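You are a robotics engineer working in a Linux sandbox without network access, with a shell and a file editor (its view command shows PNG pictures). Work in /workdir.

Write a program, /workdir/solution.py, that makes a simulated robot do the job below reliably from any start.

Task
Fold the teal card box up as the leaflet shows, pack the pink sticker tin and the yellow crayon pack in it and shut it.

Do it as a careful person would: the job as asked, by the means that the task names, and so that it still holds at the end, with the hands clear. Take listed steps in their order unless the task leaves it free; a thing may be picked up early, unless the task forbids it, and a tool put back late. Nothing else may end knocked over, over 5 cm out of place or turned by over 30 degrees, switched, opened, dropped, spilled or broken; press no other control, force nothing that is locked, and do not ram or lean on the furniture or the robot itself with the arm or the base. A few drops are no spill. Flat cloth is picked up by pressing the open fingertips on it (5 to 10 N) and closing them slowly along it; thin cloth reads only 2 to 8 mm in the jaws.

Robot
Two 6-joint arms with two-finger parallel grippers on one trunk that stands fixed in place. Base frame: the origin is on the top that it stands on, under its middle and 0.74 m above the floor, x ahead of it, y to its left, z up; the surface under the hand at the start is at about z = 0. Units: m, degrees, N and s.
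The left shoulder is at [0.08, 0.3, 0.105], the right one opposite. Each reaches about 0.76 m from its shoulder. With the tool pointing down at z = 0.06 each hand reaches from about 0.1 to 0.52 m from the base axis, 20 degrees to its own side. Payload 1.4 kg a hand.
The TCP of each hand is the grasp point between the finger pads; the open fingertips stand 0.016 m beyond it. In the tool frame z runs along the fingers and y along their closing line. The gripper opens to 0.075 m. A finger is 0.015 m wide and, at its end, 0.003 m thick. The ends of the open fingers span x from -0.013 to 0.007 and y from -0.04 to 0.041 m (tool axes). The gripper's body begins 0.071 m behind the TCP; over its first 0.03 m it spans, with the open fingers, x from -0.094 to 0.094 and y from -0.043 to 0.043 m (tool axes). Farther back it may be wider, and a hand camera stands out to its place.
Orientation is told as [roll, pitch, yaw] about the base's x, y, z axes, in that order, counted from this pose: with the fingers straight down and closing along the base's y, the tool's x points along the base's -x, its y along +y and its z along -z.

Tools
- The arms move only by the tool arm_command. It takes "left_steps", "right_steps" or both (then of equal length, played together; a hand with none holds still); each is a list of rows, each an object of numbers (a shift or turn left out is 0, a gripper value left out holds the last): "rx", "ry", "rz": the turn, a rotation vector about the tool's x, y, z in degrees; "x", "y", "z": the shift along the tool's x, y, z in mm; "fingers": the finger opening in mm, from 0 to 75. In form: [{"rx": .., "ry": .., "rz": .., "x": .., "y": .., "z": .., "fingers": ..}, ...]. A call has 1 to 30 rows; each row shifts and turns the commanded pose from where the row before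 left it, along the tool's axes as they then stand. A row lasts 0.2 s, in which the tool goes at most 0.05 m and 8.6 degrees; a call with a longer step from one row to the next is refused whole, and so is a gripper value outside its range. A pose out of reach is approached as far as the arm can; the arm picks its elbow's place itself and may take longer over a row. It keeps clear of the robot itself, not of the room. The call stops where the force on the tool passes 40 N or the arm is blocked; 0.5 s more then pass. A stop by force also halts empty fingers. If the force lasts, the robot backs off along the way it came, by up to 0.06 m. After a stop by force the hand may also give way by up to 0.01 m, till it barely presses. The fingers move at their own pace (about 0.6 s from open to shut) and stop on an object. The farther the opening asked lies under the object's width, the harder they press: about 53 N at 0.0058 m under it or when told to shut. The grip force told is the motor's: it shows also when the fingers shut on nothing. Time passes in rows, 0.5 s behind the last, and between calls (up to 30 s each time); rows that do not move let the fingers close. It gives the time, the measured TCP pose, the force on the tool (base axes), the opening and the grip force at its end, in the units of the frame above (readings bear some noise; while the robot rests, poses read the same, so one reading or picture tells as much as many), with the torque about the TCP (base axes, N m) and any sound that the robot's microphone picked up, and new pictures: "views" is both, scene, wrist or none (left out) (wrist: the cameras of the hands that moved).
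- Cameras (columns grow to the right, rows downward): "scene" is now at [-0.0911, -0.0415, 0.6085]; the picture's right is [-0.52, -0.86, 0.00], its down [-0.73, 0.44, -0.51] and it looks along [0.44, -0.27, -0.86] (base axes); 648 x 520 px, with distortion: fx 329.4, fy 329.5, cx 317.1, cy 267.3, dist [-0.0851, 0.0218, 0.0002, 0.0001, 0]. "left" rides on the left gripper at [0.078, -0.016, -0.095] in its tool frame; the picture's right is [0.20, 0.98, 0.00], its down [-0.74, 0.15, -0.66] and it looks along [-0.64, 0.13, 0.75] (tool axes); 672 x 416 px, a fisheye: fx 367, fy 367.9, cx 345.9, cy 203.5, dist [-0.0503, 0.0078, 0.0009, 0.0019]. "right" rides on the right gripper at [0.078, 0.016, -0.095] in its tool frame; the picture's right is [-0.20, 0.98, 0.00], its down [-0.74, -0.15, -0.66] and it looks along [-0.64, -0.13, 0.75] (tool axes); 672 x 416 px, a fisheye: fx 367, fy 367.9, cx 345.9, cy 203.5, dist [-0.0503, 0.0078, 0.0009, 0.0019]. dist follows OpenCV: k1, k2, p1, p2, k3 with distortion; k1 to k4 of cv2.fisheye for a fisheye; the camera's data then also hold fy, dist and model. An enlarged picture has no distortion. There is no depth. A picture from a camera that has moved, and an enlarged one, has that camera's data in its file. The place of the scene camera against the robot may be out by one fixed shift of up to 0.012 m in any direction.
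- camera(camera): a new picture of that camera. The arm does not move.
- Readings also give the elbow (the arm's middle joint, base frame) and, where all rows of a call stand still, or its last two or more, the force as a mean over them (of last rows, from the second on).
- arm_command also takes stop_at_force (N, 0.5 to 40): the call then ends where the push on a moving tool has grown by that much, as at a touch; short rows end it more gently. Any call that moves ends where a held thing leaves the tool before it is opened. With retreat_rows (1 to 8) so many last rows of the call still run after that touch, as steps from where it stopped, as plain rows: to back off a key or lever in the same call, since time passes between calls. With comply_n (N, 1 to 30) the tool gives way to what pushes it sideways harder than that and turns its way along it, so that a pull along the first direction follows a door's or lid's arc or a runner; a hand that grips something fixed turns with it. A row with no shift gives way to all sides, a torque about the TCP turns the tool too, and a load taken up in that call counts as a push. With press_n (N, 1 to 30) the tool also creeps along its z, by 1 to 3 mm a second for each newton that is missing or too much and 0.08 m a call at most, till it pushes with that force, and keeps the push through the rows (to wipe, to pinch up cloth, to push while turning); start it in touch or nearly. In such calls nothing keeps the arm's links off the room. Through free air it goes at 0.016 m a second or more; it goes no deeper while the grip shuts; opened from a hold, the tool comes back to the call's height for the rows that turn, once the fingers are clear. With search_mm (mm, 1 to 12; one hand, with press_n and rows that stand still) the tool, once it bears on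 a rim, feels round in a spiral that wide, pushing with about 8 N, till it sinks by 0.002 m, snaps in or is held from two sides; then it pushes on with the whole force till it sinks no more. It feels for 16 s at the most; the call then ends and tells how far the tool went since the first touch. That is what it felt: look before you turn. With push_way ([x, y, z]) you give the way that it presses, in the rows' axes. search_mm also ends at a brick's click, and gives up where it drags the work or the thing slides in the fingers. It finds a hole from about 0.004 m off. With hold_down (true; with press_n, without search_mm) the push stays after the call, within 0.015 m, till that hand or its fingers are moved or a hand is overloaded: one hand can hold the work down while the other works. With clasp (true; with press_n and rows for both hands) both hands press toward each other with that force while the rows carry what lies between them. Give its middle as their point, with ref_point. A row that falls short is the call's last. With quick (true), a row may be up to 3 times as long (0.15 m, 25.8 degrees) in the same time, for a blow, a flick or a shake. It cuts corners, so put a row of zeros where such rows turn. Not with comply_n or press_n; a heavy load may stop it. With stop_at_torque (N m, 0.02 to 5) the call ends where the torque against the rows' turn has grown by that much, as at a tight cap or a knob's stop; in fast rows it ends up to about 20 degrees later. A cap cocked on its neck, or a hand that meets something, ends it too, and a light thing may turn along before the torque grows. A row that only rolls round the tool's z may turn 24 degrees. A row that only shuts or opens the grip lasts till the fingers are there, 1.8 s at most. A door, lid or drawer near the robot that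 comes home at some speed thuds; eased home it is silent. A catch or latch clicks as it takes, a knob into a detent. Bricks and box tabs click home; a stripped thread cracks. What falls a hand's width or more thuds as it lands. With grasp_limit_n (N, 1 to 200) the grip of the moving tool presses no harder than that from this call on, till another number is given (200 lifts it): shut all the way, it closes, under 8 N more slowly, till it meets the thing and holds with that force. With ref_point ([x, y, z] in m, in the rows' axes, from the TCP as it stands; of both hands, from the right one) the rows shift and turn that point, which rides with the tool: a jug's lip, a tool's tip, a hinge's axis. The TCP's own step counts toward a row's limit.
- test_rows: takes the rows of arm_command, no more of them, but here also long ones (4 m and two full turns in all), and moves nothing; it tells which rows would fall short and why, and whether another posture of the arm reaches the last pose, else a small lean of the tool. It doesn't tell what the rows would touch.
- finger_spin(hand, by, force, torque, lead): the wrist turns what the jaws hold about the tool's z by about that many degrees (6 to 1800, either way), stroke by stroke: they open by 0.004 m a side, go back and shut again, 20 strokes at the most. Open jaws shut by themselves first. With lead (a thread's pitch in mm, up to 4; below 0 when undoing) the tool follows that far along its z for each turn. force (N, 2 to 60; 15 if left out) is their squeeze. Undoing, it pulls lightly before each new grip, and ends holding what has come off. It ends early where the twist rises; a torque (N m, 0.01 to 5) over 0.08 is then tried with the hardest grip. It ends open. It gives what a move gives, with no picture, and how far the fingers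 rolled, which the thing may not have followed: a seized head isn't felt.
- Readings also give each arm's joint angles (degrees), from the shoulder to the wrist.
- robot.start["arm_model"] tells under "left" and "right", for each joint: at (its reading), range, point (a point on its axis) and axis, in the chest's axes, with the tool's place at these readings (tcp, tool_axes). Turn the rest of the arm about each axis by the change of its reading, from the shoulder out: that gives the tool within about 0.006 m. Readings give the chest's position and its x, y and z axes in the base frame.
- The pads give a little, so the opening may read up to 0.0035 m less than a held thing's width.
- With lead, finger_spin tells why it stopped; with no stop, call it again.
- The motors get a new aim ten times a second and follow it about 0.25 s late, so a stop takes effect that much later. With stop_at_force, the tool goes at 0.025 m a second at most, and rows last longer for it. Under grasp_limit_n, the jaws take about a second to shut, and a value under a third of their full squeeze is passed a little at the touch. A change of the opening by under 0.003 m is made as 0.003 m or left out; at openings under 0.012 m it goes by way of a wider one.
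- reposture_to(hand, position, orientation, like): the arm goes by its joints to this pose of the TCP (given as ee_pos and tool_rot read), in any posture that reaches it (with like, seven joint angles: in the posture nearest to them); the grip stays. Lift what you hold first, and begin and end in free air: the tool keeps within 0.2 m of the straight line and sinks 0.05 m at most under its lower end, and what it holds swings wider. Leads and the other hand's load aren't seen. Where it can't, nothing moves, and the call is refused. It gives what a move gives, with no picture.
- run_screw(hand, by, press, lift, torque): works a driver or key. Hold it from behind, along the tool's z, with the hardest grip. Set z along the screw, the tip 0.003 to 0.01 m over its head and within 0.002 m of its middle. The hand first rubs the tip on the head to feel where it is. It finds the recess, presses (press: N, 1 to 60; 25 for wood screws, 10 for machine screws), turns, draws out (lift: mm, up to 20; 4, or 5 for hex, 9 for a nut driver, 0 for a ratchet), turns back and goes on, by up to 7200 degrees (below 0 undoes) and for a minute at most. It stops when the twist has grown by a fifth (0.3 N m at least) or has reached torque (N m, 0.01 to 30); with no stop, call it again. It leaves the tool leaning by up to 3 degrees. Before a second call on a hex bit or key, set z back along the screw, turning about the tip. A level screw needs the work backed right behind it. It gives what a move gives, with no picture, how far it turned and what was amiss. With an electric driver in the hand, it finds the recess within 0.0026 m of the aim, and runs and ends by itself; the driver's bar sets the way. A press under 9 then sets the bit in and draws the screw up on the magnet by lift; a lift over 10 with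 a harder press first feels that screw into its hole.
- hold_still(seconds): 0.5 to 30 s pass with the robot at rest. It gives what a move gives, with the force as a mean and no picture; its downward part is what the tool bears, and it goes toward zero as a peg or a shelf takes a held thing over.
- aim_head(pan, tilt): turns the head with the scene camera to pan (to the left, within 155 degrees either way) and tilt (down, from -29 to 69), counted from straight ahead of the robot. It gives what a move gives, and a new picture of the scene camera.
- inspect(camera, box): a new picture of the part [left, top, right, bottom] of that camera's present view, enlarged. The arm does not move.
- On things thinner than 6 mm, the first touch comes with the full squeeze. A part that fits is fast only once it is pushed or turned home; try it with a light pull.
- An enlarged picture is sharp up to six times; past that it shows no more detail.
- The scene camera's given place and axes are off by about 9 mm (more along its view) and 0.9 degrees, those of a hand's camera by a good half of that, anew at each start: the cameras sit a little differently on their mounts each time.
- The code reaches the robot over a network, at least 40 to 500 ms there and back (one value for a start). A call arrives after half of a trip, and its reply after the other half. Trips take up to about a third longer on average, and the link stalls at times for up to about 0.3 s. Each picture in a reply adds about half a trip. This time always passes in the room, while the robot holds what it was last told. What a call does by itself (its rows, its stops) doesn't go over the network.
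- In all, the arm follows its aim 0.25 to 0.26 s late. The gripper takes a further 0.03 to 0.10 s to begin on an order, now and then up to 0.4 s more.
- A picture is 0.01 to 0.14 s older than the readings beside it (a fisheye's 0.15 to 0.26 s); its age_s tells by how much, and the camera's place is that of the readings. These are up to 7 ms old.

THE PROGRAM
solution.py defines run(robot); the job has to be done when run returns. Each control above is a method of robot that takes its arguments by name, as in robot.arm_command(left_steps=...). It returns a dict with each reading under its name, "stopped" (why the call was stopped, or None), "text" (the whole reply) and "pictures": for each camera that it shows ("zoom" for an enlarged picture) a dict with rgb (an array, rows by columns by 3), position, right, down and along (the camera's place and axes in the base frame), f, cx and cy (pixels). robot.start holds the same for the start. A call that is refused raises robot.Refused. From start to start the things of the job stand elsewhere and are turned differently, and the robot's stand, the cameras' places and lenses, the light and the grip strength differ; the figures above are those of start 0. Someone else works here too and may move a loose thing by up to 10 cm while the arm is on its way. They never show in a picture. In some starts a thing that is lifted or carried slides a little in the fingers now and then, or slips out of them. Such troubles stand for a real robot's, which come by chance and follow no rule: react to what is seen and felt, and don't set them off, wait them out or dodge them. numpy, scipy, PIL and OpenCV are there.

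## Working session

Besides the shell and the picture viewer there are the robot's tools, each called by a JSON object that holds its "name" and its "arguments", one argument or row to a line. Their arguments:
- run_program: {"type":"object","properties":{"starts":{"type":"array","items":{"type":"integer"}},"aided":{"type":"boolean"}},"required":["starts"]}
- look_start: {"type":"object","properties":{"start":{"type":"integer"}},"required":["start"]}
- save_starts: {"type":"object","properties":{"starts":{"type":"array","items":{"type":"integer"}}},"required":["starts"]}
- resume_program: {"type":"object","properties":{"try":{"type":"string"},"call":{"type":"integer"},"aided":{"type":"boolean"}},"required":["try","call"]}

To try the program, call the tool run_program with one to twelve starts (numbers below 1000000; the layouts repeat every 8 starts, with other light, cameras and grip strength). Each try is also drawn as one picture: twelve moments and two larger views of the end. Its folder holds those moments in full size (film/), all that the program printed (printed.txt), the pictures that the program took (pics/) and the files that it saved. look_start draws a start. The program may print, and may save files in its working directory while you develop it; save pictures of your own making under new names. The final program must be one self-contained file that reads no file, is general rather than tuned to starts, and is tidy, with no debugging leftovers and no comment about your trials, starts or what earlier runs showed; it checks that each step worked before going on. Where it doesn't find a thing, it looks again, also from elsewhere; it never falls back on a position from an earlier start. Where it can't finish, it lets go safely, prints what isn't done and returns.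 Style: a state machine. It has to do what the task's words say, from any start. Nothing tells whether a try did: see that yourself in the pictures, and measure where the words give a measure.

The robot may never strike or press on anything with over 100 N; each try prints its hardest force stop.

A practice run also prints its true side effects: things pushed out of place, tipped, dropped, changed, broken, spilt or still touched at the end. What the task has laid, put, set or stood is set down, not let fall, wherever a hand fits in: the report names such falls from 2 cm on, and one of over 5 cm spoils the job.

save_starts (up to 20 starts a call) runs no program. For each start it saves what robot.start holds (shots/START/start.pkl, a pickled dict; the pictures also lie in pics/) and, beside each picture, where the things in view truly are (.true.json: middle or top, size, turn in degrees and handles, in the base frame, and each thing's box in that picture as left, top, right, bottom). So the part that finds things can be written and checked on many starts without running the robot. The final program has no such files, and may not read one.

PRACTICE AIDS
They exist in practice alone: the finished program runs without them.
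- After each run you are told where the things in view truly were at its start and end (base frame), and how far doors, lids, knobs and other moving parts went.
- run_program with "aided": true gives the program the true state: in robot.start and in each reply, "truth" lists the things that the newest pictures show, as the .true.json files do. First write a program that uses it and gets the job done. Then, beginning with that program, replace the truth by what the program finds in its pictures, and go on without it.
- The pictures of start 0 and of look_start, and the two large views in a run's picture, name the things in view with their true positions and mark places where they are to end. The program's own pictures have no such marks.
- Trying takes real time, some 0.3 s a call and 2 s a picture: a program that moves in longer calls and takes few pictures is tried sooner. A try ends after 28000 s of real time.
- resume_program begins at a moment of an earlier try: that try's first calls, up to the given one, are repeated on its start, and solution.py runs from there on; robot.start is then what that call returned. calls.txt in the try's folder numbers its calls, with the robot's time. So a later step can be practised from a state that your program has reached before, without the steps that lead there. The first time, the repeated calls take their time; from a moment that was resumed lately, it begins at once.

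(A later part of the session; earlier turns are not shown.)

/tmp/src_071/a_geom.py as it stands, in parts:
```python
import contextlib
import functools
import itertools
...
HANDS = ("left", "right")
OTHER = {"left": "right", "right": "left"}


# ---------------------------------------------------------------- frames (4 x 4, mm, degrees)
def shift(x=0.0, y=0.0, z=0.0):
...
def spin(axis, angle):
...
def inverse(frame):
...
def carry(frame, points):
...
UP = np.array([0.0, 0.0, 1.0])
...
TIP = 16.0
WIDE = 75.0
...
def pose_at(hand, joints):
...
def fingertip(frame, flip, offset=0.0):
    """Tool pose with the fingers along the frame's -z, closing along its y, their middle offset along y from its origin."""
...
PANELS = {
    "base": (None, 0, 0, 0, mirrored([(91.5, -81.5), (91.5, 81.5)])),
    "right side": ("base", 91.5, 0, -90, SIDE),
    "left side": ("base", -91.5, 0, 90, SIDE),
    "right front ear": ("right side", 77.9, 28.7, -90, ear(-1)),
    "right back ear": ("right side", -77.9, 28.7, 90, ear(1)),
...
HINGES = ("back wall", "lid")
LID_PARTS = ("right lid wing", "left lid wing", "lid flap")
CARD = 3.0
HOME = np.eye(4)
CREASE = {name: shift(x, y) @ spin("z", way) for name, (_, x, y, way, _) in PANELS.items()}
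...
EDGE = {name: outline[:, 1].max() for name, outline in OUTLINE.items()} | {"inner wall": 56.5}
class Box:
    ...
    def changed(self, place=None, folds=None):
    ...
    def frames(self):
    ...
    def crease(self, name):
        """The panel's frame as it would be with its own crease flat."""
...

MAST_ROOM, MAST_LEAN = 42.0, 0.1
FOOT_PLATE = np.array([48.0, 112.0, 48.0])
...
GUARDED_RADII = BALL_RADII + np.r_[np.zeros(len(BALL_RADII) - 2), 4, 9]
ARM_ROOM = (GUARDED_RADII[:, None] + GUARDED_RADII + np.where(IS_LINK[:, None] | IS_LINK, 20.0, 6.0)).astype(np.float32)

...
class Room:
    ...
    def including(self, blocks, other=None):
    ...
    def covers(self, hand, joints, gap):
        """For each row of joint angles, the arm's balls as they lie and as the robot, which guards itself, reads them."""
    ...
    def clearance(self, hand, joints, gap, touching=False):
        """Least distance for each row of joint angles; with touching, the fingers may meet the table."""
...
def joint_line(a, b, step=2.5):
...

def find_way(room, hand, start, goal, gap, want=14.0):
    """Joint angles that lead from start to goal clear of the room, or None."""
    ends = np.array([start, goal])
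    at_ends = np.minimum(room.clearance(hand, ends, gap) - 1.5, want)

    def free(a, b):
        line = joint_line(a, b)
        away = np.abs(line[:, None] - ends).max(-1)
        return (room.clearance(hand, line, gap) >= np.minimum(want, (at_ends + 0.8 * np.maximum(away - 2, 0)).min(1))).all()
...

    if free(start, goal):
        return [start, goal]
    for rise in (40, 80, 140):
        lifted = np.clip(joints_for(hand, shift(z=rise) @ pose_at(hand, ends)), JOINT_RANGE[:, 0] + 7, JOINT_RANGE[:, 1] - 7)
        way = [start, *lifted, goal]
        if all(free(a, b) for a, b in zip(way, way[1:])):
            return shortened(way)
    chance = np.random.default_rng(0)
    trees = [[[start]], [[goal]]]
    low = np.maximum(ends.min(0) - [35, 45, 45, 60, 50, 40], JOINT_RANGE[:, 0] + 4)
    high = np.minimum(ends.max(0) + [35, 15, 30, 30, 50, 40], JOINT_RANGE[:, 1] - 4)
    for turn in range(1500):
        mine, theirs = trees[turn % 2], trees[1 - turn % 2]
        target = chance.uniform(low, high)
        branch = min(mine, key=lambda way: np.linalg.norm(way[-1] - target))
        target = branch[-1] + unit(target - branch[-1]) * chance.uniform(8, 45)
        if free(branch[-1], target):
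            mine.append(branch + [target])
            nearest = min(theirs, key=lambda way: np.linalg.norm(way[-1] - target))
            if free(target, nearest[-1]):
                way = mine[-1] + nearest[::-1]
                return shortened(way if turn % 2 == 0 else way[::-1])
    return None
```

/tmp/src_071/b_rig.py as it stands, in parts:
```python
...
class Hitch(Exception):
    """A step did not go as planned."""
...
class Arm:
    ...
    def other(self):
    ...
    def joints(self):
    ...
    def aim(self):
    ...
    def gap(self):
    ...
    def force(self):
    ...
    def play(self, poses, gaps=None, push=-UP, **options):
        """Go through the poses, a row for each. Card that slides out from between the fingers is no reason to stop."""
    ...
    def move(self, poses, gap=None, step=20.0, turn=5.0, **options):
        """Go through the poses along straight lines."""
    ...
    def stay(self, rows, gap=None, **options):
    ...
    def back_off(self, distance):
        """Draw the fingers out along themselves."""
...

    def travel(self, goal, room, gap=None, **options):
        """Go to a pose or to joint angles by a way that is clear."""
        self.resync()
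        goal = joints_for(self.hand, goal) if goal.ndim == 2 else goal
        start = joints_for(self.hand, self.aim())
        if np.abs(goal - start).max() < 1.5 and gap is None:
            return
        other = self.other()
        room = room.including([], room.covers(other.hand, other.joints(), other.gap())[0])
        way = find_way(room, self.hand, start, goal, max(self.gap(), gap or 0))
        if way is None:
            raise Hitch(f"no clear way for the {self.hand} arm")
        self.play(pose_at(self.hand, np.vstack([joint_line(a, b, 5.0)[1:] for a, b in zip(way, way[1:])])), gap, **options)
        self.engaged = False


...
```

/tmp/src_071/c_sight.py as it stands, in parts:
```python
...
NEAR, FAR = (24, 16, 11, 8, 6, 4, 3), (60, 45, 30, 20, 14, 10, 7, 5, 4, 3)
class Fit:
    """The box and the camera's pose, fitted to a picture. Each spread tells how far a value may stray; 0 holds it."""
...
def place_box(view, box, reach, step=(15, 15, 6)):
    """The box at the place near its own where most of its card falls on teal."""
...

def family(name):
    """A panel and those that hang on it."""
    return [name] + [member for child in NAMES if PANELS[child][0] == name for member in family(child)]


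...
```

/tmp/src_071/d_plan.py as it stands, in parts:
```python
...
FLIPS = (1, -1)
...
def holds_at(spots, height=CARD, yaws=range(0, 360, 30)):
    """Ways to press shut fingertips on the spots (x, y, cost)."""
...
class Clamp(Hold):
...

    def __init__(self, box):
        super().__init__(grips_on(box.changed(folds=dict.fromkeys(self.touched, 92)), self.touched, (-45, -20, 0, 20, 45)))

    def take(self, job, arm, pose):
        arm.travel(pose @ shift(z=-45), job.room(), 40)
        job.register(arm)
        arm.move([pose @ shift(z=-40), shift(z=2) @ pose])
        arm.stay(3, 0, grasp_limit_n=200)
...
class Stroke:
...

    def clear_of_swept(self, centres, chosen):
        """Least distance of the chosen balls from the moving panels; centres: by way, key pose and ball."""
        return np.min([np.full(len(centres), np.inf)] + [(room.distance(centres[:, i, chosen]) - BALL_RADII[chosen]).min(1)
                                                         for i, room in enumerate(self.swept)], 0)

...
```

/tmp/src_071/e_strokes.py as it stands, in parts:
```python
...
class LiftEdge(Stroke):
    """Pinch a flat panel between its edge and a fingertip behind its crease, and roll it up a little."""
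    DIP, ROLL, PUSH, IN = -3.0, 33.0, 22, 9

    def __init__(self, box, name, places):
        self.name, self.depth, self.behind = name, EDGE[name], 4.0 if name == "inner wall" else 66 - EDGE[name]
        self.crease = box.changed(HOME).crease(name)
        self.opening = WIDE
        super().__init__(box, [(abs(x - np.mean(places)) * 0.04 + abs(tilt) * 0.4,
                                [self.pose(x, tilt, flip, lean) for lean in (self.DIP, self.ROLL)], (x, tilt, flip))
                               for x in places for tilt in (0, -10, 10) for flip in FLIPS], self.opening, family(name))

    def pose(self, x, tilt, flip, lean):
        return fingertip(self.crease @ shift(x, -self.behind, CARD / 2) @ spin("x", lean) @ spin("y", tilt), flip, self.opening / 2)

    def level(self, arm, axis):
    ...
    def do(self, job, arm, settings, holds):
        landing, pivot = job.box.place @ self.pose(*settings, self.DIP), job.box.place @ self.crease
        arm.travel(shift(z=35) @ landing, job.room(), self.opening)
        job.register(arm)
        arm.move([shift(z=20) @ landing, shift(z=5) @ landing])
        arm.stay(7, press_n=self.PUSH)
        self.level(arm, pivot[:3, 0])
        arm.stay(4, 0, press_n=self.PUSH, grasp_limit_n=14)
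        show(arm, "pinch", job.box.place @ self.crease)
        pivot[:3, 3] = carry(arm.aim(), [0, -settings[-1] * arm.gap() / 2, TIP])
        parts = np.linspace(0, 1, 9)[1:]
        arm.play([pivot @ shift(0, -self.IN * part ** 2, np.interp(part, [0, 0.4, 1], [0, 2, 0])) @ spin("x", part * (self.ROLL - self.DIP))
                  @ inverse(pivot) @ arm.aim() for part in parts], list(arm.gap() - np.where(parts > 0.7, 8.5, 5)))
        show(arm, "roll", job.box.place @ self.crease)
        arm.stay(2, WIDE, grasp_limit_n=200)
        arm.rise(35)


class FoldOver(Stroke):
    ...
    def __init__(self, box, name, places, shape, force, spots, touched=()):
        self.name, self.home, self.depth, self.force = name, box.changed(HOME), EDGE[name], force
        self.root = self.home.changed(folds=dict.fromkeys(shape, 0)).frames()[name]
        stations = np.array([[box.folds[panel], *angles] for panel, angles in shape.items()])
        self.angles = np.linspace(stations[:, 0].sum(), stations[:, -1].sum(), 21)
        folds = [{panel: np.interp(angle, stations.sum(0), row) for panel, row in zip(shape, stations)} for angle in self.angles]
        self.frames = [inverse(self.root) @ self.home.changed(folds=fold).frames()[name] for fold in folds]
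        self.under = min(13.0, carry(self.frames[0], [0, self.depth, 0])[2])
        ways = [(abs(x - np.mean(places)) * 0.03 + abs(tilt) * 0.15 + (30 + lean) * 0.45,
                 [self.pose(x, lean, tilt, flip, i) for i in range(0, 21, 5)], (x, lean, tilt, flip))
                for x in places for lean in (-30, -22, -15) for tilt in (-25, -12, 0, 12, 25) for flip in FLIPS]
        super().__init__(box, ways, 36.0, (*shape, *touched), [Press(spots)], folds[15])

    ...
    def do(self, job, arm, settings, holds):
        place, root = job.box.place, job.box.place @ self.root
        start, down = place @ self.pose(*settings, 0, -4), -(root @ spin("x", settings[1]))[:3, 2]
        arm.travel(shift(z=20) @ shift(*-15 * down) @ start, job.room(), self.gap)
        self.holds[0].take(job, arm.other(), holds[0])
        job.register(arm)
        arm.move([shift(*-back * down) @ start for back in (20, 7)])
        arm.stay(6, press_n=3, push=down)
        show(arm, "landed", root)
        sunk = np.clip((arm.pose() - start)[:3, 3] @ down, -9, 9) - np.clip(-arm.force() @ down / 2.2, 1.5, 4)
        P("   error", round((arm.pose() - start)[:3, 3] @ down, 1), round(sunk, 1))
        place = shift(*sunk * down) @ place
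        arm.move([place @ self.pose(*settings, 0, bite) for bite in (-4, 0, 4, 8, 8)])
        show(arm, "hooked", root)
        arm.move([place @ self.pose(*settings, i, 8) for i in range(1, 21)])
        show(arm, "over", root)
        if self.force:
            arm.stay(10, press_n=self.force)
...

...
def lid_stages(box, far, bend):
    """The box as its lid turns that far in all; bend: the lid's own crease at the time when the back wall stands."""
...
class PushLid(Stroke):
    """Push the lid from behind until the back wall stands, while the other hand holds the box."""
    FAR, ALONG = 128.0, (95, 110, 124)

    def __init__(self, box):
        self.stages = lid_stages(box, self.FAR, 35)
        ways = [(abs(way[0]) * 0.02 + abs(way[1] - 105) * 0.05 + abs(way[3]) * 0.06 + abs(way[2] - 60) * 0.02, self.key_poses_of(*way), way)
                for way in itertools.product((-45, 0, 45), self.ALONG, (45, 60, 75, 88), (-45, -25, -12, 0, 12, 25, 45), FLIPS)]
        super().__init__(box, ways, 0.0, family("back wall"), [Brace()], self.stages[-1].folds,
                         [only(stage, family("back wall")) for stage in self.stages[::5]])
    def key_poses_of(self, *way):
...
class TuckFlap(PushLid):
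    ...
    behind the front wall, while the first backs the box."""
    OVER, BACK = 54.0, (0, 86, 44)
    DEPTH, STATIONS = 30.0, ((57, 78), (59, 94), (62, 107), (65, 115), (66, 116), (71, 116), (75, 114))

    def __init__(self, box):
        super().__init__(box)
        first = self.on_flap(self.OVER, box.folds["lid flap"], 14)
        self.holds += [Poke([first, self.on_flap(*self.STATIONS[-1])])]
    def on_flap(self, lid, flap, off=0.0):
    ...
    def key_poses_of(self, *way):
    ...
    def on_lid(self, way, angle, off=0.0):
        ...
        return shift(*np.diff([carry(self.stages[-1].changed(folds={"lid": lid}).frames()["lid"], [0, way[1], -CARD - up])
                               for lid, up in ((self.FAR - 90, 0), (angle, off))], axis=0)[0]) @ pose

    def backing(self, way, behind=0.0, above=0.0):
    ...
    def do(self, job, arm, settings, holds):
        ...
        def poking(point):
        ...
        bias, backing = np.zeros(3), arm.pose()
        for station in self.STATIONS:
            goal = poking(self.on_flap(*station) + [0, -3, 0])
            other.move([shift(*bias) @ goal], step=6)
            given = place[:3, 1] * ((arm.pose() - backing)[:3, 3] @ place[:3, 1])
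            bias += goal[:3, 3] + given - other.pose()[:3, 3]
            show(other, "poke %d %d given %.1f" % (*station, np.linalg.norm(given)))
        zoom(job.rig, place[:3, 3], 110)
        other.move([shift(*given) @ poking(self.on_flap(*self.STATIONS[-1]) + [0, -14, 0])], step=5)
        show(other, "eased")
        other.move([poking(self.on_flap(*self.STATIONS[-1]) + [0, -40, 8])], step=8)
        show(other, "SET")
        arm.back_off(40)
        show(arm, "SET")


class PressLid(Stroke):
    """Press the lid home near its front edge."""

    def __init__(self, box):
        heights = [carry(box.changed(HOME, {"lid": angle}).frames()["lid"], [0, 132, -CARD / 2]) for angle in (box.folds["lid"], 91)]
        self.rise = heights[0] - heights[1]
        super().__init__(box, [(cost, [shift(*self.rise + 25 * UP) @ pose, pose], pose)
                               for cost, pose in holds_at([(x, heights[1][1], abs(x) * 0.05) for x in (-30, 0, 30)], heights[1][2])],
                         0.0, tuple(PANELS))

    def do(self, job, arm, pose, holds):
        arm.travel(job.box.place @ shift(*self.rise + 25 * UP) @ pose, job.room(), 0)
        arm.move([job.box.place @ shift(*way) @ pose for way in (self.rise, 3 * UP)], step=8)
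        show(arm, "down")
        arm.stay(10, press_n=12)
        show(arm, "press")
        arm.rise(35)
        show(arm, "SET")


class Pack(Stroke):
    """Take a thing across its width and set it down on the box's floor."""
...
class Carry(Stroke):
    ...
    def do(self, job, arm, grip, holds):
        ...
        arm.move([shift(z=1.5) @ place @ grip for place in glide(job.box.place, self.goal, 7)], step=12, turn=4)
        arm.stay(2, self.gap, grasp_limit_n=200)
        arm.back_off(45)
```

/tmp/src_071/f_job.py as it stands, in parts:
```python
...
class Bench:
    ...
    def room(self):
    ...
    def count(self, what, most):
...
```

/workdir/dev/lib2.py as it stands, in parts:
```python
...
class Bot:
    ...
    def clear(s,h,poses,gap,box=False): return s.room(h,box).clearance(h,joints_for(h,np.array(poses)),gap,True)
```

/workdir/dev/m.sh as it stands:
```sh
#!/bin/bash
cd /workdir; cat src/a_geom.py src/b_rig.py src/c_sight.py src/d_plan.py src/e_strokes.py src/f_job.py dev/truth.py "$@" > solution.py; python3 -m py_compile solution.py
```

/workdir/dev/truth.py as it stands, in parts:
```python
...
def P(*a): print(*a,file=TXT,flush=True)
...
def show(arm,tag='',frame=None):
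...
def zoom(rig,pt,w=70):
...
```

```bash
cd /workdir; for f in runs/060_start*/out.txt; do echo $f; grep -E "^--|look|HITCH|MOVE" $f | sed -E 's/ +/ /g; s/\(.*call/call/; s/at \[.*\] err/err/; s/err \[[^]]*\]//; s/\| STATE.*//' | awk '/^--/{printf "%s %s %s %s %s>", $2,$3,$4,$5,$6; next} /MOVE/{next} {sub(/.*\|/,""); printf "%s; ", $0}' | sed 's/right /r/g; s/left /l/g' | cut -c1-1100; echo; done
```

```text
runs/060_start0/out.txt
LiftEdge rside 20.0 right> rs=9 ; FoldOver rside 12.4 right> ; FoldOver rside 17.8 right>HITCH fold_sides the box is not where it was seen;  ; FoldOver rside 12.4 right> ; FoldOver rside 17.8 right>HITCH fold_sides the box is not where it was seen;  ; FoldOver rside 12.4 right> ; FoldOver rside 17.8 right>HITCH fold_sides the box is not where it was seen;  ; 

runs/060_start1/out.txt
LiftEdge rside 20.0 left>HITCH fold_sides larm: stopped in row 1 (lhand): the force on the tool passed its limit at 40 N (the readings are from after the stop); the commanded pose is now the measured one;  ; LiftEdge rside 20.0 left> rs=9 ; FoldOver rside 16.2 left> rs=88 rfe=-38 rbe=-38 ; Carry 15.7 l[] call> ; LiftEdge lside 20.0 right> ls=8 ; FoldOver lside 7.9 right> ls=45 bw=3 ; FoldOver lside 13.9 right> ls=83 lfe=-14 lbe=-14 ; TurnEar rback ear 14.0> rbe=82 ; TurnEar lback ear 10.6> lbe=83 ; TurnEar rfront ear 7.5>HITCH turn_ears rarm: row 9 (row 9: joint 4 at its end (1 is at the shoulder); short by 0.013 m and 1.0 degrees);  rs=70 rfe=-32 ; TurnEar rfront ear -12.0>HITCH turn_ears no hand can reach;  ; TurnEar rfront ear -12.0>HITCH turn_ears no hand can reach;  ; TurnEar rfront ear -12.0>HITCH turn_ears no hand can reach;  ; 

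runs/060_start2/out.txt
LiftEdge rside 20.0 left> rs=6 ; LiftEdge rside 20.0 left> rs=10 ; FoldOver rside 14.4 left> rs=86 rfe=-37 rbe=-37 ; Carry 20.0 l[] call> ; LiftEdge lside 20.0 left> ls=8 ; Carry 20.0 l[] call> ; LiftEdge lside 20.0 left> ls=12 ; FoldOver lside 7.7 left> ls=86 lfe=-10 lbe=-23 ; Carry 13.7 r[] call>HITCH fold_sides the box is not where it was seen;  ; Carry 16.6 l[] call>HITCH fold_sides no clear way for the larm;  b.let_go(); b.look();  File "solution.py", line 1791, in look;  def look(b,*a,**k): _look(b,*a,**k); state(b);  File "solution.py", line 1556, in look; 

runs/060_start3/out.txt
LiftEdge rside 20.0 left> rs=7 ; LiftEdge rside 20.0 left> rs=12 ; FoldOver rside 15.1 left> rs=81 rfe=-12 rbe=-12 ; Carry 20.0 l[] call> ; FoldOver rside 10.9 left> rs=90 rfe=-28 rbe=-25 ; LiftEdge lside 18.8 left>HITCH fold_sides larm: stopped in row 1 (lhand): the force on the tool passed its limit at 40 N (the readings are from after the stop); the commanded pose is now the measured one;  ; LiftEdge lside 18.8 left>HITCH fold_sides larm: stopped in row 1 (lhand): the force on the tool passed its limit at 40 N (the readings are from after the stop); the commanded pose is now the measured one;  ; LiftEdge lside 18.8 left> ls=7 ; FoldOver lside 13.4 right> ; FoldOver lside 13.4 right> ; FoldOver lside 13.8 right> rfe=-23 ; FoldOver lside 13.8 right> rfe=-18 ; FoldOver lside 13.8 right> rfe=-13 ; FoldOver lside 13.8 right> ls=86 rfe=-8 lfe=-38 lbe=-38 ; TurnEar rback ear 17.0> rbe=82 ; Carry 20.0 l[] call> rfe=-15 ; TurnEar lback ear 9.6> lbe=82 ; LiftEdge inner wall 19.2 right> iw=10 ; TurnEar rfront ear 17.0> rfe=82 ; TurnEar lfront ear 17.0> lfe=82 ; FoldOver inner wall 12.9 right

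runs/060_start4/out.txt
LiftEdge rside 20.0 left> rs=8 ; FoldOver rside 14.4 left> rs=88 rfe=-39 rbe=-39 ; Carry 20.0 l[] call> ; LiftEdge lside 20.0 left>HITCH fold_sides larm: stopped in row 1 (lhand): the force on the tool passed its limit at 40 N (the readings are from after the stop); the commanded pose is now the measured one;  ; LiftEdge lside 20.0 left>HITCH fold_sides larm: stopped in row 1 (lhand): the force on the tool passed its limit at 40 N (the readings are from after the stop); the commanded pose is now the measured one;  ; LiftEdge lside 20.0 left>HITCH fold_sides larm: stopped in row 1 (lhand): the force on the tool passed its limit at 40 N (the readings are from after the stop); the commanded pose is now the measured one;  ; LiftEdge lside 20.0 left> ls=8 ; FoldOver lside 6.6 right> ; FoldOver lside 9.8 right> ; FoldOver lside 9.8 left> ls=84 lfe=-12 lbe=-12 ; TurnEar rback ear 15.8> rbe=82 ; Carry 20.0 l[] call> ; Carry 20.0 l[] call> ; Carry 20.0 l[] call> ; TurnEar lback ear -12.0>HITCH turn_ears no hand can reach;  ; TurnEar lback ear -12.0>HITCH turn_ears no hand can reach;  ; 

runs/060_start5/out.txt
LiftEdge rside 20.0 right> rs=8 ; FoldOver rside 16.9 right> rs=84 rfe=-23 rbe=-24 ; Carry 17.4 r[] call> ; LiftEdge lside 20.0 left> ls=6 ; LiftEdge lside 20.0 left> ls=10 ; FoldOver lside 10.3 right> ; FoldOver lside 10.5 right> ; FoldOver lside 10.4 right>HITCH fold_sides rarm: stopped in row 3 (rhand): the force on the tool passed its limit at 48 N (the readings are from after the stop); the commanded pose is now the measured one;  ; FoldOver lside 10.4 right> ; FoldOver lside 10.4 right> ; FoldOver lside 10.4 right> ; 

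runs/060_start6/out.txt
LiftEdge rside 20.0 right> rs=9 ; FoldOver rside 9.6 right> rs=84 rfe=-32 rbe=-32 ; Carry 20.0 r[] call> ; LiftEdge lside 18.8 right> ls=7 ; LiftEdge lside 18.8 right> ls=12 ; FoldOver lside 7.6 left> ls=82 lfe=-35 lbe=-35 ; TurnEar rback ear 19.0> rbe=36 ; TurnEar rback ear 11.6> rbe=78 ; TurnEar lback ear 19.0> ls=85 lbe=35 ; TurnEar lback ear 12.8> lbe=74 ; TurnEar lback ear 15.4> lbe=82 ; LiftEdge inner wall 18.1 right> iw=8 ; Carry 20.0 r[] call> ; TurnEar rfront ear 17.0> rfe=82 ; Carry 18.4 l[] call> ; TurnEar lfront ear 17.2> lfe=34 ; TurnEar lfront ear 17.0> lfe=82 ; FoldOver inner wall 7.4 right> rs=82 ls=83 fw=41 iw=10 ; RollInnerWall 6.5 rcall 304> rs=90 ls=89 rfe=90 lfe=90 fw=90 wt=90 iw=90 ; RollInnerWall 8.6 rcall 336>HITCH roll_inner_wall the box is not where it was seen;  ; 

runs/060_start7/out.txt
LiftEdge rside 19.4 right> rs=8 ; Drag 19.0 l[] call> ; FoldOver rside 13.4 left> rs=83 rfe=-36 rbe=-36 ; Carry 20.0 r[] call> ; LiftEdge lside 8.0 right>HITCH fold_sides rarm: stopped in row 1 (rhand): the force on the tool passed its limit at 40 N (the readings are from after the stop); the commanded pose is now the measured one;  ; LiftEdge lside 7.5 right> ls=4 ; LiftEdge lside 5.7 right> ls=7 ; LiftEdge lside 4.6 right> ; Carry 20.0 r[] call> ; FoldOver lside 6.6 right> ls=11 ; FoldOver lside 12.4 right> rfe=-28 ; FoldOver lside 13.8 right> ls=82 rfe=-18 lfe=-12 lbe=-13 ; TurnEar rback ear 17.6> rs=88 rbe=35 ; Carry 20.0 r[] call> rfe=-27 lbe=-9 ; TurnEar rback ear 14.1> rbe=83 ; Carry 20.0 r[] call>HITCH turn_ears no clear way for the rarm;  ; Carry 20.0 r[] call>HITCH turn_ears no clear way for the rarm;  ; Carry 20.0 r[] call>HITCH turn_ears no clear way for the rarm;  ; Carry 20.0 r[] call>HITCH turn_ears no clear way for the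 rarm;  ; 
```

```bash
cd /workdir; ls runs | tail -22 | tr '\n' ' '; echo; for f in runs/06[1-7]_start*/out.txt; do echo $f; grep -E "^--|look|HITCH" $f | sed -E 's/ +/ /g; s/\(.*call/call/; s/at \[.*\] err/err/; s/err \[[^]]*\]//; s/\| STATE.*//' | awk '/^--/{printf "%s %s %s %s %s>", $2,$3,$4,$5,$6; next} /MOVE/{next} {sub(/.*\|/,""); printf "%s; ", $0}' | sed 's/right /r/g; s/left /l/g' | cut -c1-1000; done; diff <(sed -n '/^class LiftEdge/,/^class RollInnerWall/p' runs/060_start0/solution.py) <(sed -n '/^class LiftEdge/,/^class RollInnerWall/p' src/e_strokes.py) | cut -c1-170 | grep '^<'
```

```text
060_start0 060_start1 060_start2 060_start3 060_start4 060_start5 060_start6 060_start7 061_start5 062_start6 063_start0 063_start3 063_start5 063_start6 064_start6 065_start6 066_start6 067_start6 068_start6 069_start6 070_start6 071_start6 
runs/061_start5/out.txt
FoldOver lside 10.5 right>
runs/062_start6/out.txt
 ; LiftEdge rlid wing 20.0> rs=91 ls=89 rlw=10 ; FoldOver rlid wing 8.1> ; FoldOver rlid wing 8.1> ; FoldOver rlid wing 8.2> rlw=87 ; Carry 20.0 l[] call> ; LiftEdge llid wing 20.0> llw=7 ; LiftEdge llid wing 20.0> ; LiftEdge llid wing 20.0> ; FoldOver llid wing 13.0> ; FoldOver llid wing 14.8> ; FoldOver llid wing 14.8> ; FoldOver llid wing 15.2> ; FoldOver llid wing 15.2> llw=17 ; FoldOver llid wing 15.2> llw=91 ; LiftEdge lid flap 18.8 left> lf=8 ; LiftEdge lid flap 18.8 left> lf=15 ; FoldOver lid flap 14.3 left> lf=93 ; 
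runs/063_start0/out.txt
LiftEdge rlid wing 20.0> rlw=15 ; FoldOver rlid wing 14.3>HITCH rarm: row 30 (row 30: the arm would meet the other arm; short by 0.004 m and 1.0 degrees);  ; FoldOver rlid wing 14.3> rlw=93 ; Drag 20.0 lcall 78> ; LiftEdge lid flap 20.0 right>HITCH rarm: row 1 (row 1: the arm would meet the robot's body; short by 0.0 m and 0.0 degrees);  ; LiftEdge lid flap 20.0 right>HITCH rarm: row 1 (row 1: the arm would meet the robot's body; short by 0.0 m and 0.0 degrees);  ; LiftEdge lid flap 20.0 right>HITCH rarm: row 1 (row 1: the arm would meet the robot's body; short by 0.0 m and 0.0 degrees);  ; LiftEdge lid flap 20.0 right>HITCH rarm: row 1 (row 1: the arm would meet the robot's body; short by 0.0 m and 0.0 degrees);  ; LiftEdge rside 20.0 right> rs=8 ; LiftEdge rside 20.0 right> rs=17 ; FoldOver rside 15.4 right> rs=85 rfe=-32 rbe=-32 ; Carry 20.0 rcall 175> ; LiftEdge lside 18.8 right> ls=8 ; FoldOver lside 15.8 left> ; FoldOver lside 15.8 left> ; FoldOver lside 15.8 left> ; 
runs/063_start3/out.txt
Drag 20.0 lcall 36> ; Drag 20.0 lcall 44> ; Drag 20.0 lcall 52> ; LiftEdge rlid wing 20.0> rlw=6 ; LiftEdge rlid wing 18.6> rlw=19 ; Drag 20.0 lcall 88> ; LiftEdge lid flap 18.8 left> lf=14 ; FoldOver lid flap 15.2 left> lf=91 ; LiftEdge rside 18.4 left> rs=10 ; FoldOver rside 6.7 right> ; FoldOver rside 7.1 right> rs=13 ; FoldOver rside 8.6 right>HITCH rarm: row 21 (row 21: joint 4 at its end (1 is at the shoulder); short by 0.01 m and 2.0 degrees);  rs=10 ; FoldOver rside 7.0 right> rs=21 ; LiftEdge lside 20.0 right> ls=7 ; LiftEdge lside 20.0 right> ls=11 ; FoldOver lside 11.9 right> ls=84 lfe=-38 lbe=-38 ; 
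runs/063_start5/out.txt
LiftEdge rlid wing 20.0> rlw=9 ; LiftEdge rlid wing 20.0> rlw=19 ; FoldOver rlid wing 12.6> rlw=94 ; LiftEdge lid flap 18.8 left> lf=11 ; FoldOver lid flap 10.6 left> lf=93 ; LiftEdge rside 20.0 right> rs=9 ; FoldOver rside 16.2 right> rs=80 rfe=-7 rbe=-8 ; Carry 18.2 rcall 143> ; LiftEdge lside 20.0 right> ls=5 ; LiftEdge lside 20.0 right> ls=9 ; FoldOver lside 16.9 left> ; FoldOver lside 16.9 left> ls=13 ; 
runs/063_start6/out.txt
LiftEdge rlid wing 20.0> rlw=16 ; FoldOver rlid wing 16.2> rlw=90 ; LiftEdge lid flap 18.8 left> lf=12 ; FoldOver lid flap 4.6 left> lf=89 ; LiftEdge rside 20.0 right> rs=10 ; FoldOver rside 11.2 right> rs=84 rfe=-34 rbe=-33 ; Carry 16.6 lcall 133> ; LiftEdge lside 18.1 left> ls=4 ; LiftEdge lside 18.0 left> ls=8 ; LiftEdge lside 18.8 left> ls=12 rfe=-30 ; FoldOver lside 15.7 right> ls=82 rfe=-24 lfe=-34 lbe=-34 ; 
runs/064_start6/out.txt
LiftEdge lside 14.4 left>HITCH larm: row 29 (row 29: the arm would meet the other arm; short by 0.006 m and 1.0 degrees);  ; LiftEdge lside 14.4 left>HITCH larm: row 28 (row 28: the arm would meet the other arm; short by 0.005 m and 1.0 degrees);  ; LiftEdge rside 20.0 right> rs=12 ; LiftEdge lid flap 20.0 left> lf=9 ; LiftEdge rlid wing 20.0> rlw=12 ; LiftEdge llid wing 16.0>HITCH rarm: row 1 (row 1: the arm can't take that pose from this posture; short by 0.0 m and 3.0 degrees);  llw=15 ; 
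runs/065_start6/out.txt
LiftLid 14.4 lcall 634> rs=88 wt=79 iw=101 bw=18 llw=88 ; PushLid 8.6 lcall 662> rbe=82 bw=26 l=19 ; PushLid 18.0 lcall 684> bw=33 ; PushLid 18.0 lcall 704> ; PushLid 17.4 lcall 722> ; PushLid 17.4 lcall 740> ; Pack pink sticker tin -12.0>HITCH pack no hand can reach;  ; Pack pink sticker tin -12.0>HITCH pack no hand can reach;  ; Pack pink sticker tin -12.0>HITCH pack no hand can reach;  ; Pack pink sticker tin -12.0>HITCH pack no hand can reach;  ; Pack pink sticker tin -12.0>HITCH pack no hand can reach;  ; 
runs/066_start6/out.txt
LiftLid 14.4 lcall 634> rs=88 wt=77 iw=102 bw=20 llw=88 ; PushLid 7.0 lcall 653> bw=15 ; PushLid 8.3 lcall 667> rfe=90 bw=1 l=5 lf=85 ; LiftLid 14.0 lcall 683> bw=19 l=8 ; PushLid 9.7 lcall 702> bw=6 l=2 lf=91 ; LiftLid 14.0 lcall 716> bw=21 l=9 ; PushLid 11.5 lcall 735> bw=10 l=1 ; LiftLid 14.0 lcall 749> bw=19 l=9 ; PushLid 8.1 lcall 768> bw=9 l=1 ; LiftLid 14.0 lcall 782> bw=18 l=10 ; PushLid 7.2 lcall 801> bw=6 l=4 ; LiftLid 14.0 lcall 815> bw=18 l=11 ; 
runs/067_start6/out.txt
TurnEar rback ear 18.5> rs=89 rfe=90 rbe=93 ; TurnEar lback ear 17.8> lbe=91 ; LiftLid 14.4 lcall 677> bw=23 l=13 llw=85 ; PushLid 10.5 lcall 697> bw=37 l=16 ; HITCH pack the pink sticker tin is not in view;  ; HITCH pack the pink sticker tin is not in view;  ; HITCH pack the pink sticker tin is not in view;  ; HITCH pack the pink sticker tin is not in view;  ; HITCH pack the pink sticker tin is not in view;  ; ShutLid 11.2 lcall 755>HITCH shut larm: row 3 (row 3: the arm would meet the other arm; short by 0.006 m and 2.0 degrees);  rbe=89 bw=50 l=32 lf=116 ; ShutLid 8.3 lcall 793>HITCH shut rarm: row 24 (row 24: the arm would meet the other arm; short by 0.011 m and 2.0 degrees);  lf=172 ; Carry 20.0 lcall 802>HITCH shut larm: stopped in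 row 8 (lhand): the force on the tool passed its limit at 45 N (the readings are from after the stop); the commanded pose is now the measured one;  rbe=92 lbe=94 bw=37 l=26 lf=97 ; Carry 20.0 lcall 810>HITCH shut the box is not where it was seen;  bw=4
<     DIP, ROLL, PUSH = -3.0, 33.0, 26
<         self.name, self.depth, self.behind = name, EDGE[name], 4.0 if name == "inner wall" else 8.0
<         self.opening = min(WIDE, self.depth + 17)
<         arm.play([shift(z=5 * part) @ pivot @ spin("x", part * (self.ROLL - self.DIP)) @ inverse(pivot) @ arm.aim()
<                   for part in np.linspace(0, 1, 10)[1:]])
<         landing = np.array([settings[0], carry(self.frames[0], [0, self.depth + 8, 0])[1], -CARD / 2])
<         start = shift(*root[:3, :3] @ (landing - self.pad(*settings[:2], 0))) @ place @ self.pose(*settings, 0)
<         arm.travel(shift(z=30) @ start, job.room(), self.gap)
<         arm.move([shift(z=20) @ start, shift(z=6) @ start])
<         arm.stay(6, press_n=4)
<         P("   error", round((arm.pose() - start)[2, 3], 1))
<         level = shift(z=np.clip((arm.pose() - start)[2, 3], -8, 8) + 2)
<         place, start = level @ place, level @ start
<         arm.move([shift(*root[:3, 1] * -reach) @ start for reach in (10, 19)] + [place @ self.pose(*settings, i, 8) for i in range(21)])
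```

```bash
cd /workdir; diff <(sed -n '/^class FoldOver/,/^class RollInnerWall/p' runs/063_start0/solution.py) <(sed -n '/^class FoldOver/,/^class RollInnerWall/p' src/e_strokes.py) | wc -l; diff <(sed -n '/^class LiftEdge/,/^class FoldOver/p' runs/063_start0/solution.py) <(sed -n '/^class LiftEdge/,/^class FoldOver/p' src/e_strokes.py) | grep '^<'; for f in runs/063_start*/out.txt; do echo $f; awk '/^-- /{p=/FoldOver/} p' $f | grep -E "^--|landed|hooked|over|error" | sed -E 's/ +/ /g; s/\[ /[/g; s/gap [0-9.]* box [-0-9]* [-0-9]* [-0-9]* [-0-9]*//; s/ call.*//; s/[lr][fb]e=-?[0-9]*//g; s/lid flap/lf/' | awk '/^--/{printf "\n%s %s %s %s %s %s %s %s %s %s|", $3,$4,$5,$6,$7,$8,$9,$10,$11,$12; next} /error/{printf " err %s %s|",$2,$3; next} /over/{sub(/.*\] /,""); printf " OVER %s",$0; next} {sub(/lag \[[^]]*\]/,""); sub(/landed . tip/,"L"); sub(/hooked . tip/,"H"); printf "%s|",$0}' | cut -c1-260; echo; done
```

```text
0
<     DIP, ROLL, PUSH, IN, LIFT = -3.0, 33.0, 22, 9, 0
<         arm.play([pivot @ shift(0, -self.IN * part ** 2, np.interp(part, [0, 0.4, 1], [0, 2, self.LIFT])) @ spin("x", part * (self.ROLL - self.DIP))
<                   @ inverse(pivot) @ arm.aim() for part in np.linspace(0, 1, 9)[1:]])
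runs/063_start0/out.txt

right lid wing 14.3 left (-18, -30, 0, 1) [-60.|
right lid wing 14.3 left (-18, -30, 0, 1) [-60.| L [-19.4 31.8 11.1]  F [2.6 4. 5.6]  | err -4.6 -7.7| H [-18.6 26.2 17. ]  F [-1.2 2. -1.1]  rlw=17| OVER  rlw=150
right side 15.4 right (0, -22, 0, 1) [-50. 60.]| L [0.8 37.5 8.7]  F [-0.6 0.3 1.2]  | err 0.6 -0.9| H [0.1 32.3 12.2]  F [0.8 2.7 0. ]  rs=19| OVER    rs=143
left side 15.8 left (15, -30, 25, 1) [50. -60.]| L [14.8 45.3 13.5]  F [-0.5 -0.2 1.3]  | err -7.9 -9.4| H [15.5 40.3 16.9]  F [0.5 3.7 -1.7]  | OVER  
left side 15.8 left (15, -30, 25, 1) [50. -60.]| L [14.3 44.8 12.9]  F [4.6 2.6 6. ]  | err -7.3 -10.2| H [15.3 39.9 17.8]  F [0.7 2.3 -1.3]  | OVER  
left side 15.8 left (15, -30, 25, 1) [50. -60.]| L [14.6 45.3 12.7]  F [2.8 2.1 6.6]  | err -7.2 -10.3| H [15.6 40.6 17.5]  F [-0.6 2.8 -1.1]  | OVER  

runs/063_start3/out.txt

lf 15.2 left (30, -30, 0, 1) [-45. 175.] | L [29.6 31.7 9.8]  F [2.1 2.6 4.6]  | err -3.3 -5.7| H [30.7 25.7 15.2]  F [-0.1 2.4 -0.8]  lf=18| OVER  lf=157
right side 6.7 right (15, -15, 25, -1) [-50. 60.]| L [16.1 43.3 7.8]  F [-1.4 2.5 3.9]  | err -5.6 -7.6| H [16.2 36.1 9.5]  F [-1. 2.7 -0.3]  | OVER  
right side 7.1 right (0, -15, 25, -1) [-50. 60.]| L [1. 43.8 8.1]  F [-1.1 3.3 5. ]  | err -6.0 -8.6| H [0.1 36.3 9.5]  F [-1.6 4.4 -0.6]  | OVER  rs=13
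right side 8.6 right (30, -15, 12, -1) [-50. 60.]|
right side 7.0 right (15, -15, 25, -1) [-50. 60.]| L [14. 43.2 7.8]  F [-0.3 0.3 2.3]  | err -5.6 -7.1| H [14.9 36.1 9.8]  F [-1.1 3.7 0.2]  rs=12| OVER  rs=21
left side 11.9 right (0, -22, -12, 1) [50. 60.]| L [-1.6 40.4 8. ]  F [-2.2 1.6 4.7]  | err -3.3 -5.6| H [-0.6 36.6 10.1]  F [0.2 2.6 -0.1]  | OVER   ls=144 

runs/063_start5/out.txt

right lid wing 12.6 left (-18, -22, -25, -1) [-60.| L [-16.4 29.2 11.1]  F [-2.7 -1. 3.5]  | err -2.0 -3.5| H [-15.3 25.2 13.9]  F [0.5 4.2 -0.4]  rlw=23| OVER  rlw=158
lf 10.6 left (30, -30, -12, 1) [-45. 190.] | L [30. 33.5 12.6]  F [0.8 -0.1 0.3]  | err -6.0 -7.5| H [30.1 29.6 14.7]  F [0.3 3.1 -0.1]  | OVER  lf=155
right side 16.2 right (0, -30, 25, 1) [-50. 60.]| L [-0.1 43.1 12.4]  F [3.1 1. 4.5]  | err -6.0 -8.0| H [-0.9 39.7 16.3]  F [0.4 3.4 0.2]  rs=11| OVER    rs=141
left side 16.9 left (30, -30, 12, -1) [50. -60.]| L [30.3 41.8 10.5]  F [-0.7 2.2 4.2]  | err -3.6 -5.8| H [30.1 38.1 13.1]  F [-2. 2.1 -1.2]  ls=11| OVER  
left side 16.9 left (30, -30, 12, -1) [50. -60.]| L [30. 41.5 10.8]  F [-1.8 2.7 6.6]  | err -4.0 -7.3| H [29.5 38.1 14.1]  F [0. 2.9 -0.5]  ls=12| OVER  ls=13

runs/063_start6/out.txt

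right lid wing 16.2 left (-18, -30, -25, -1) [-60.| L [-18. 31.8 13.3]  F [-3.6 1.5 3.8]  | err -5.5 -7.4| H [-17.8 26.5 17.3]  F [-0.1 4.1 -0.3]  rlw=19| OVER  rlw=148
lf 4.6 left (30, -22, 0, 1) [-45. 175.] | L [30.8 33. 8.2]  F [-0.2 0.6 1.1]  | err -3.9 -5.4| H [30.4 28.2 10.5]  F [0.8 4. 0.4]  | OVER  lf=153
right side 11.2 right (0, -15, 0, -1) [-50. 60.]| L [-0.6 41.9 4.1]  F [-0.9 1.1 4.9]  | err -1.7 -3.9| H [-0.5 36.5 5.3]  F [0.2 4. -0.5]  | OVER   rs=143 
left side 15.7 right (-30, -30, -12, 1) [50. 60.]| L [-30.5 42.2 11.1]  F [-1.3 2.3 5.2]  | err -5.2 -7.8| H [-30.6 36.2 14.6]  F [-0.2 2.7 -0.9]  | OVER    ls=140 
```

```bash
cd /workdir; python3 - <<'EOF'
import re
def sub(path, old, new, count=1):
    s=open(path).read()
    assert s.count(old)>=1, (path, old[:60])
    open(path,'w').write(s.replace(old,new,count))

# ---- geometry
g='src/a_geom.py'
sub(g,"import contextlib\n","import collections\nimport contextlib\n")
sub(g,"MAST_ROOM, MAST_LEAN = 42.0, 0.1","MAST_ROOM, MAST_LEAN = 48.0, 0.1")
sub(g,"IS_LINK, 20.0, 6.0)","IS_LINK, 24.0, 10.0)")
sub(g,"def find_way(room, hand, start, goal, gap, want=14.0):","def find_way(room, hand, start, goal, gap, want):")
sub(g,"    chance = np.random.default_rng(0)\n","")
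sub(g,"chance.uniform(low, high)","CHANCE.uniform(low, high)")
sub(g,"chance.uniform(8, 45)","CHANCE.uniform(8, 45)")
sub(g,'OTHER = {"left": "right", "right": "left"}\n','OTHER = {"left": "right", "right": "left"}\nCHANCE = np.random.default_rng(0)\n')
sub(g,'''LID_PARTS = ("right lid wing", "left lid wing", "lid flap")
''','''LID_PARTS = ("right lid wing", "left lid wing", "lid flap")
LID_SWING = [dict(zip(HINGES, angles)) for angles in ((0, 0), (20, 20), (37, 16), (45, 35), (51, 54), (70, 45), (88, 37), (88, 58), (88, 76), (89, 91))]
''')

# ---- rig
r='src/b_rig.py'
sub(r,'''    def travel(self, goal, room, gap=None, **options):
        """Go to a pose or to joint angles by a way that is clear."""''','''    def travel(self, goal, room, gap=None, wary=()):
        """Go to a pose or to joint angles by a way that is clear, if possible also of the blocks that it is wary of."""''')
sub(r,'''        room = room.including([], room.covers(other.hand, other.joints(), other.gap())[0])
        way = find_way(room, self.hand, start, goal, max(self.gap(), gap or 0))
        if way is None:
            raise Hitch(f"no clear way for the {self.hand} arm")
        self.play(pose_at(self.hand, np.vstack([joint_line(a, b, 5.0)[1:] for a, b in zip(way, way[1:])])), gap, **options)
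''','''        cover = room.covers(other.hand, other.joints(), other.gap())[0]
        for blocks, want in (list(wary), 14), ([], 10), ([], 3):
            if way := find_way(room.including(blocks, cover), self.hand, start, goal, max(self.gap(), gap or 0), want):
                break
            P("   no way", self.hand, want, room.including(blocks, cover).clearance(self.hand, np.array([start, goal]), max(self.gap(), gap or 0)))
        else:
            raise Hitch(f"no clear way for the {self.hand} arm")
        self.play(pose_at(self.hand, np.vstack([joint_line(a, b, 5.0)[1:] for a, b in zip(way, way[1:])])), gap)
''')

# ---- sight
c='src/c_sight.py'
sub(c,'''def family(name):''','''def seek_box(view, box, variants):
    """The box in whichever of these shapes fits the picture best, near its place or farther off."""
    shapes = [box.changed(folds=folds) for folds in variants]
    return max((Fit(view, seed, 15, folds=dict.fromkeys(folds, 10.0)) for shape, folds in zip(shapes, variants)
                for seed in (shape, place_box(view, shape, (135, 135, 48)))), key=Fit.merit).box


def family(name):''')

# ---- plan
d='src/d_plan.py'
sub(d,'''    def clear_of_swept(self''','''    def vary(self, failures):
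        """Shuffle the preferences, so that a stroke that has failed is done in another way."""
        for choice in (self, *self.holds):
            choice.costs = choice.costs + CHANCE.uniform(0, 4 * min(failures, 3), len(choice.costs))

    def clear_of_swept(self''')

# ---- strokes
e='src/e_strokes.py'
sub(e,'''    DIP, ROLL, PUSH, IN = -3.0, 33.0, 22, 9
''','''    DIP, PUSH = -3.0, 22
''')
sub(e,'''        self.name, self.depth, self.behind = name, EDGE[name], 4.0 if name == "inner wall" else 66 - EDGE[name]
        self.crease = box.changed(HOME).crease(name)
        self.opening = WIDE
        super().__init__(box, [(abs(x - np.mean(places)) * 0.04 + abs(tilt) * 0.4,
                                [self.pose(x, tilt, flip, lean) for lean in (self.DIP, self.ROLL)], (x, tilt, flip))
                               for x in places for tilt in (0, -10, 10) for flip in FLIPS], self.opening, family(name))

    def pose(self, x, tilt, flip, lean):
        return fingertip(self.crease @ shift(x, -self.behind, CARD / 2) @ spin("x", lean) @ spin("y", tilt), flip, self.opening / 2)
''','''        self.name, self.behind = name, 4.0 if name == "inner wall" else 66 - EDGE[name]
        self.crease = box.changed(HOME).crease(name)
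        super().__init__(box, [(abs(x - np.mean(places)) * 0.04 + abs(tilt) * 0.4 + (45 - roll) * 0.4,
                                [self.pose(x, tilt, flip, lean) for lean in (self.DIP, roll)], (x, tilt, flip, roll))
                               for x in places for tilt in (0, -10, 10) for flip in FLIPS for roll in (45, 33)], WIDE, family(name))

    def pose(self, x, tilt, flip, lean):
        return fingertip(self.crease @ shift(x, -self.behind, CARD / 2) @ spin("x", lean) @ spin("y", tilt), flip, WIDE / 2)
''')
sub(e,'''        landing, pivot = job.box.place @ self.pose(*settings, self.DIP), job.box.place @ self.crease
        arm.travel(shift(z=35) @ landing, job.room(), self.opening)
''','''        x, tilt, flip, roll = settings
        landing, pivot = job.box.place @ self.pose(x, tilt, flip, self.DIP), job.box.place @ self.crease
        arm.travel(shift(z=35) @ landing, job.room(), WIDE)
''')
sub(e,'''        pivot[:3, 3] = carry(arm.aim(), [0, -settings[-1] * arm.gap() / 2, TIP])
        parts = np.linspace(0, 1, 9)[1:]
        arm.play([pivot @ shift(0, -self.IN * part ** 2, np.interp(part, [0, 0.4, 1], [0, 2, 0])) @ spin("x", part * (self.ROLL - self.DIP))
                  @ inverse(pivot) @ arm.aim() for part in parts], list(arm.gap() - np.where(parts > 0.7, 8.5, 5)))
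''','''        pivot[:3, 3] = carry(arm.aim(), [0, -flip * arm.gap() / 2, TIP])
        angles = np.arange(4, roll - self.DIP + 1, 4)
        arm.play([pivot @ shift(0, -(angle / 12) ** 2, np.interp(angle, [0, 14, 36], [0, 2, 0])) @ spin("x", angle) @ inverse(pivot) @ arm.aim()
                  for angle in angles], list(arm.gap() - np.where(angles > 25, 8.5, 5)))
''')
sub(e,'''        ways = [(abs(x - np.mean(places)) * 0.03 + abs(tilt) * 0.15 + (30 + lean) * 0.45,''','''        ways = [(abs(x - np.mean(places)) * 0.03 + abs(tilt) * 0.2 + (30 + lean) * 0.45,''')
sub(e,'''np.clip(-arm.force() @ down / 2.2, 1.5, 4)''','''np.clip(-arm.force() @ down / 2.2 - 1, 0, 2.5)''')

sub(e,'''    FAR, ALONG = 128.0, (95, 110, 124)

    def __init__(self, box):
        self.stages = lid_stages(box, self.FAR, 35)
        ways = [(abs(way[0]) * 0.02 + abs(way[1] - 105) * 0.05 + abs(way[3]) * 0.06 + abs(way[2] - 60) * 0.02, self.key_poses_of(*way), way)
                for way in itertools.product((-45, 0, 45), self.ALONG, (45, 60, 75, 88), (-45, -25, -12, 0, 12, 25, 45), FLIPS)]
''','''
    def __init__(self, box):
        self.stages = lid_stages(box, 90 + max(38, box.folds["lid"] + 6), 35)
        along = np.interp(box.folds["lid"], [27, 50], [110, 30])
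        ways = [(abs(way[0]) * 0.02 + abs(way[1] - along) * 0.05 + abs(way[3]) * 0.06 + abs(way[2] - 60) * 0.02, self.key_poses_of(*way), way)
                for way in itertools.product((-45, 0, 45), along + np.array([-14, 0, 14]), (45, 60, 75, 88), (-45, -25, -12, 0, 12, 25, 45), FLIPS)]
''')
sub(e,'''    """Push the lid from behind until the back wall stands, while the other hand holds the box."""
''','''    """Push the lid from behind until the back wall stands, while the other hand holds the box.

    The more the lid's own crease is bent already, the nearer to it the hand pushes.
    """
''')
sub(e,'''    OVER, BACK = 54.0, (0, 86, 44)
''','''    BACK = (0, 86, 44)
''')
sub(e,'''    def __init__(self, box):
        super().__init__(box)
        first = self.on_flap(self.OVER, box.folds["lid flap"], 14)
''','''    def __init__(self, box, deeper):
        self.over, self.deeper = max(54.0, box.folds["lid"] + 6), deeper
        super().__init__(box)
        first = self.on_flap(self.over, box.folds["lid flap"], 14)
''')
s=open(e).read().replace("self.OVER","self.over").replace("(self.FAR - 90, 0), (angle, off)",'(self.stages[-1].folds["lid"], 0), (angle, off)'); open(e,'w').write(s)
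sub(e,'''        for station in self.STATIONS:
            goal = poking(self.on_flap(*station) + [0, -3, 0])
''','''        for lid, flap in self.STATIONS:
            goal = poking(self.on_flap(max(lid, self.over + 2), flap) + [0, self.deeper - 3, 0])
''')
sub(e,'''"poke %d %d given %.1f" % (*station, np.linalg.norm(given)))
        zoom(job.rig, place[:3, 3], 110)
''','''"poke %d %d given %.1f" % (lid, flap, np.linalg.norm(given)))
''')
sub(e,'''        show(other, "SET")
        arm.back_off(40)
        show(arm, "SET")
''','''        show(other, "left")
        arm.move([place @ self.backing(settings, 20, 5), place @ self.pose(*settings, 0, 22)])
''')
s=open(e).read()
a=s.index('class PressLid'); b=s.index('class Pack')
s=s[:a]+'''class PressLid(Stroke):
    """Press the lid down near its front edge until it is level, and leave toward the front, where it can't spring against the hand."""

    def __init__(self, box, deeper):
        spot = carry(box.changed(HOME).frames()["lid"], [0, 132, -CARD / 2])
        level = np.array([0, -49, 60 - deeper])
        self.path = [shift(*way - level) for way in (spot + 25 * UP, spot, level, level + 22 * UP, (0, -105, 100))]
        super().__init__(box, [(cost, self.path @ pose, pose)
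                               for cost, pose in holds_at([(x, level[1], abs(x) * 0.05) for x in (-30, 0, 30)], level[2])],
                         0.0, tuple(PANELS))

    def do(self, job, arm, pose, holds):
        path = list(job.box.place @ self.path @ pose)
        arm.travel(path[0], job.room(), 0)
        arm.move(path[1:3], step=6)
        show(arm, "down")
        arm.move(path[3:], step=12)


'''+s[b:]
open(e,'w').write(s)
sub(e,'''        arm.stay(2, self.gap, grasp_limit_n=200)
        arm.back_off(45)''','''        arm.move([shift(*(arm.aim() - arm.pose())[:2, 3]) @ arm.aim()])
        arm.stay(2, self.gap, grasp_limit_n=200)
        arm.back_off(45)''')
EOF
grep -n "FAR" src/e_strokes.py
```

```text
232:    FAR, THEN = 72.0, ((62, 12), (52, 22), (42, 33), (32, 43), (22, 53), (22, 42), (22, 32), (21, 24))
235:        self.stages = lid_stages(box, self.FAR, 6) + [box.changed(HOME, dict(zip(HINGES, bent))) for bent in self.THEN]
```

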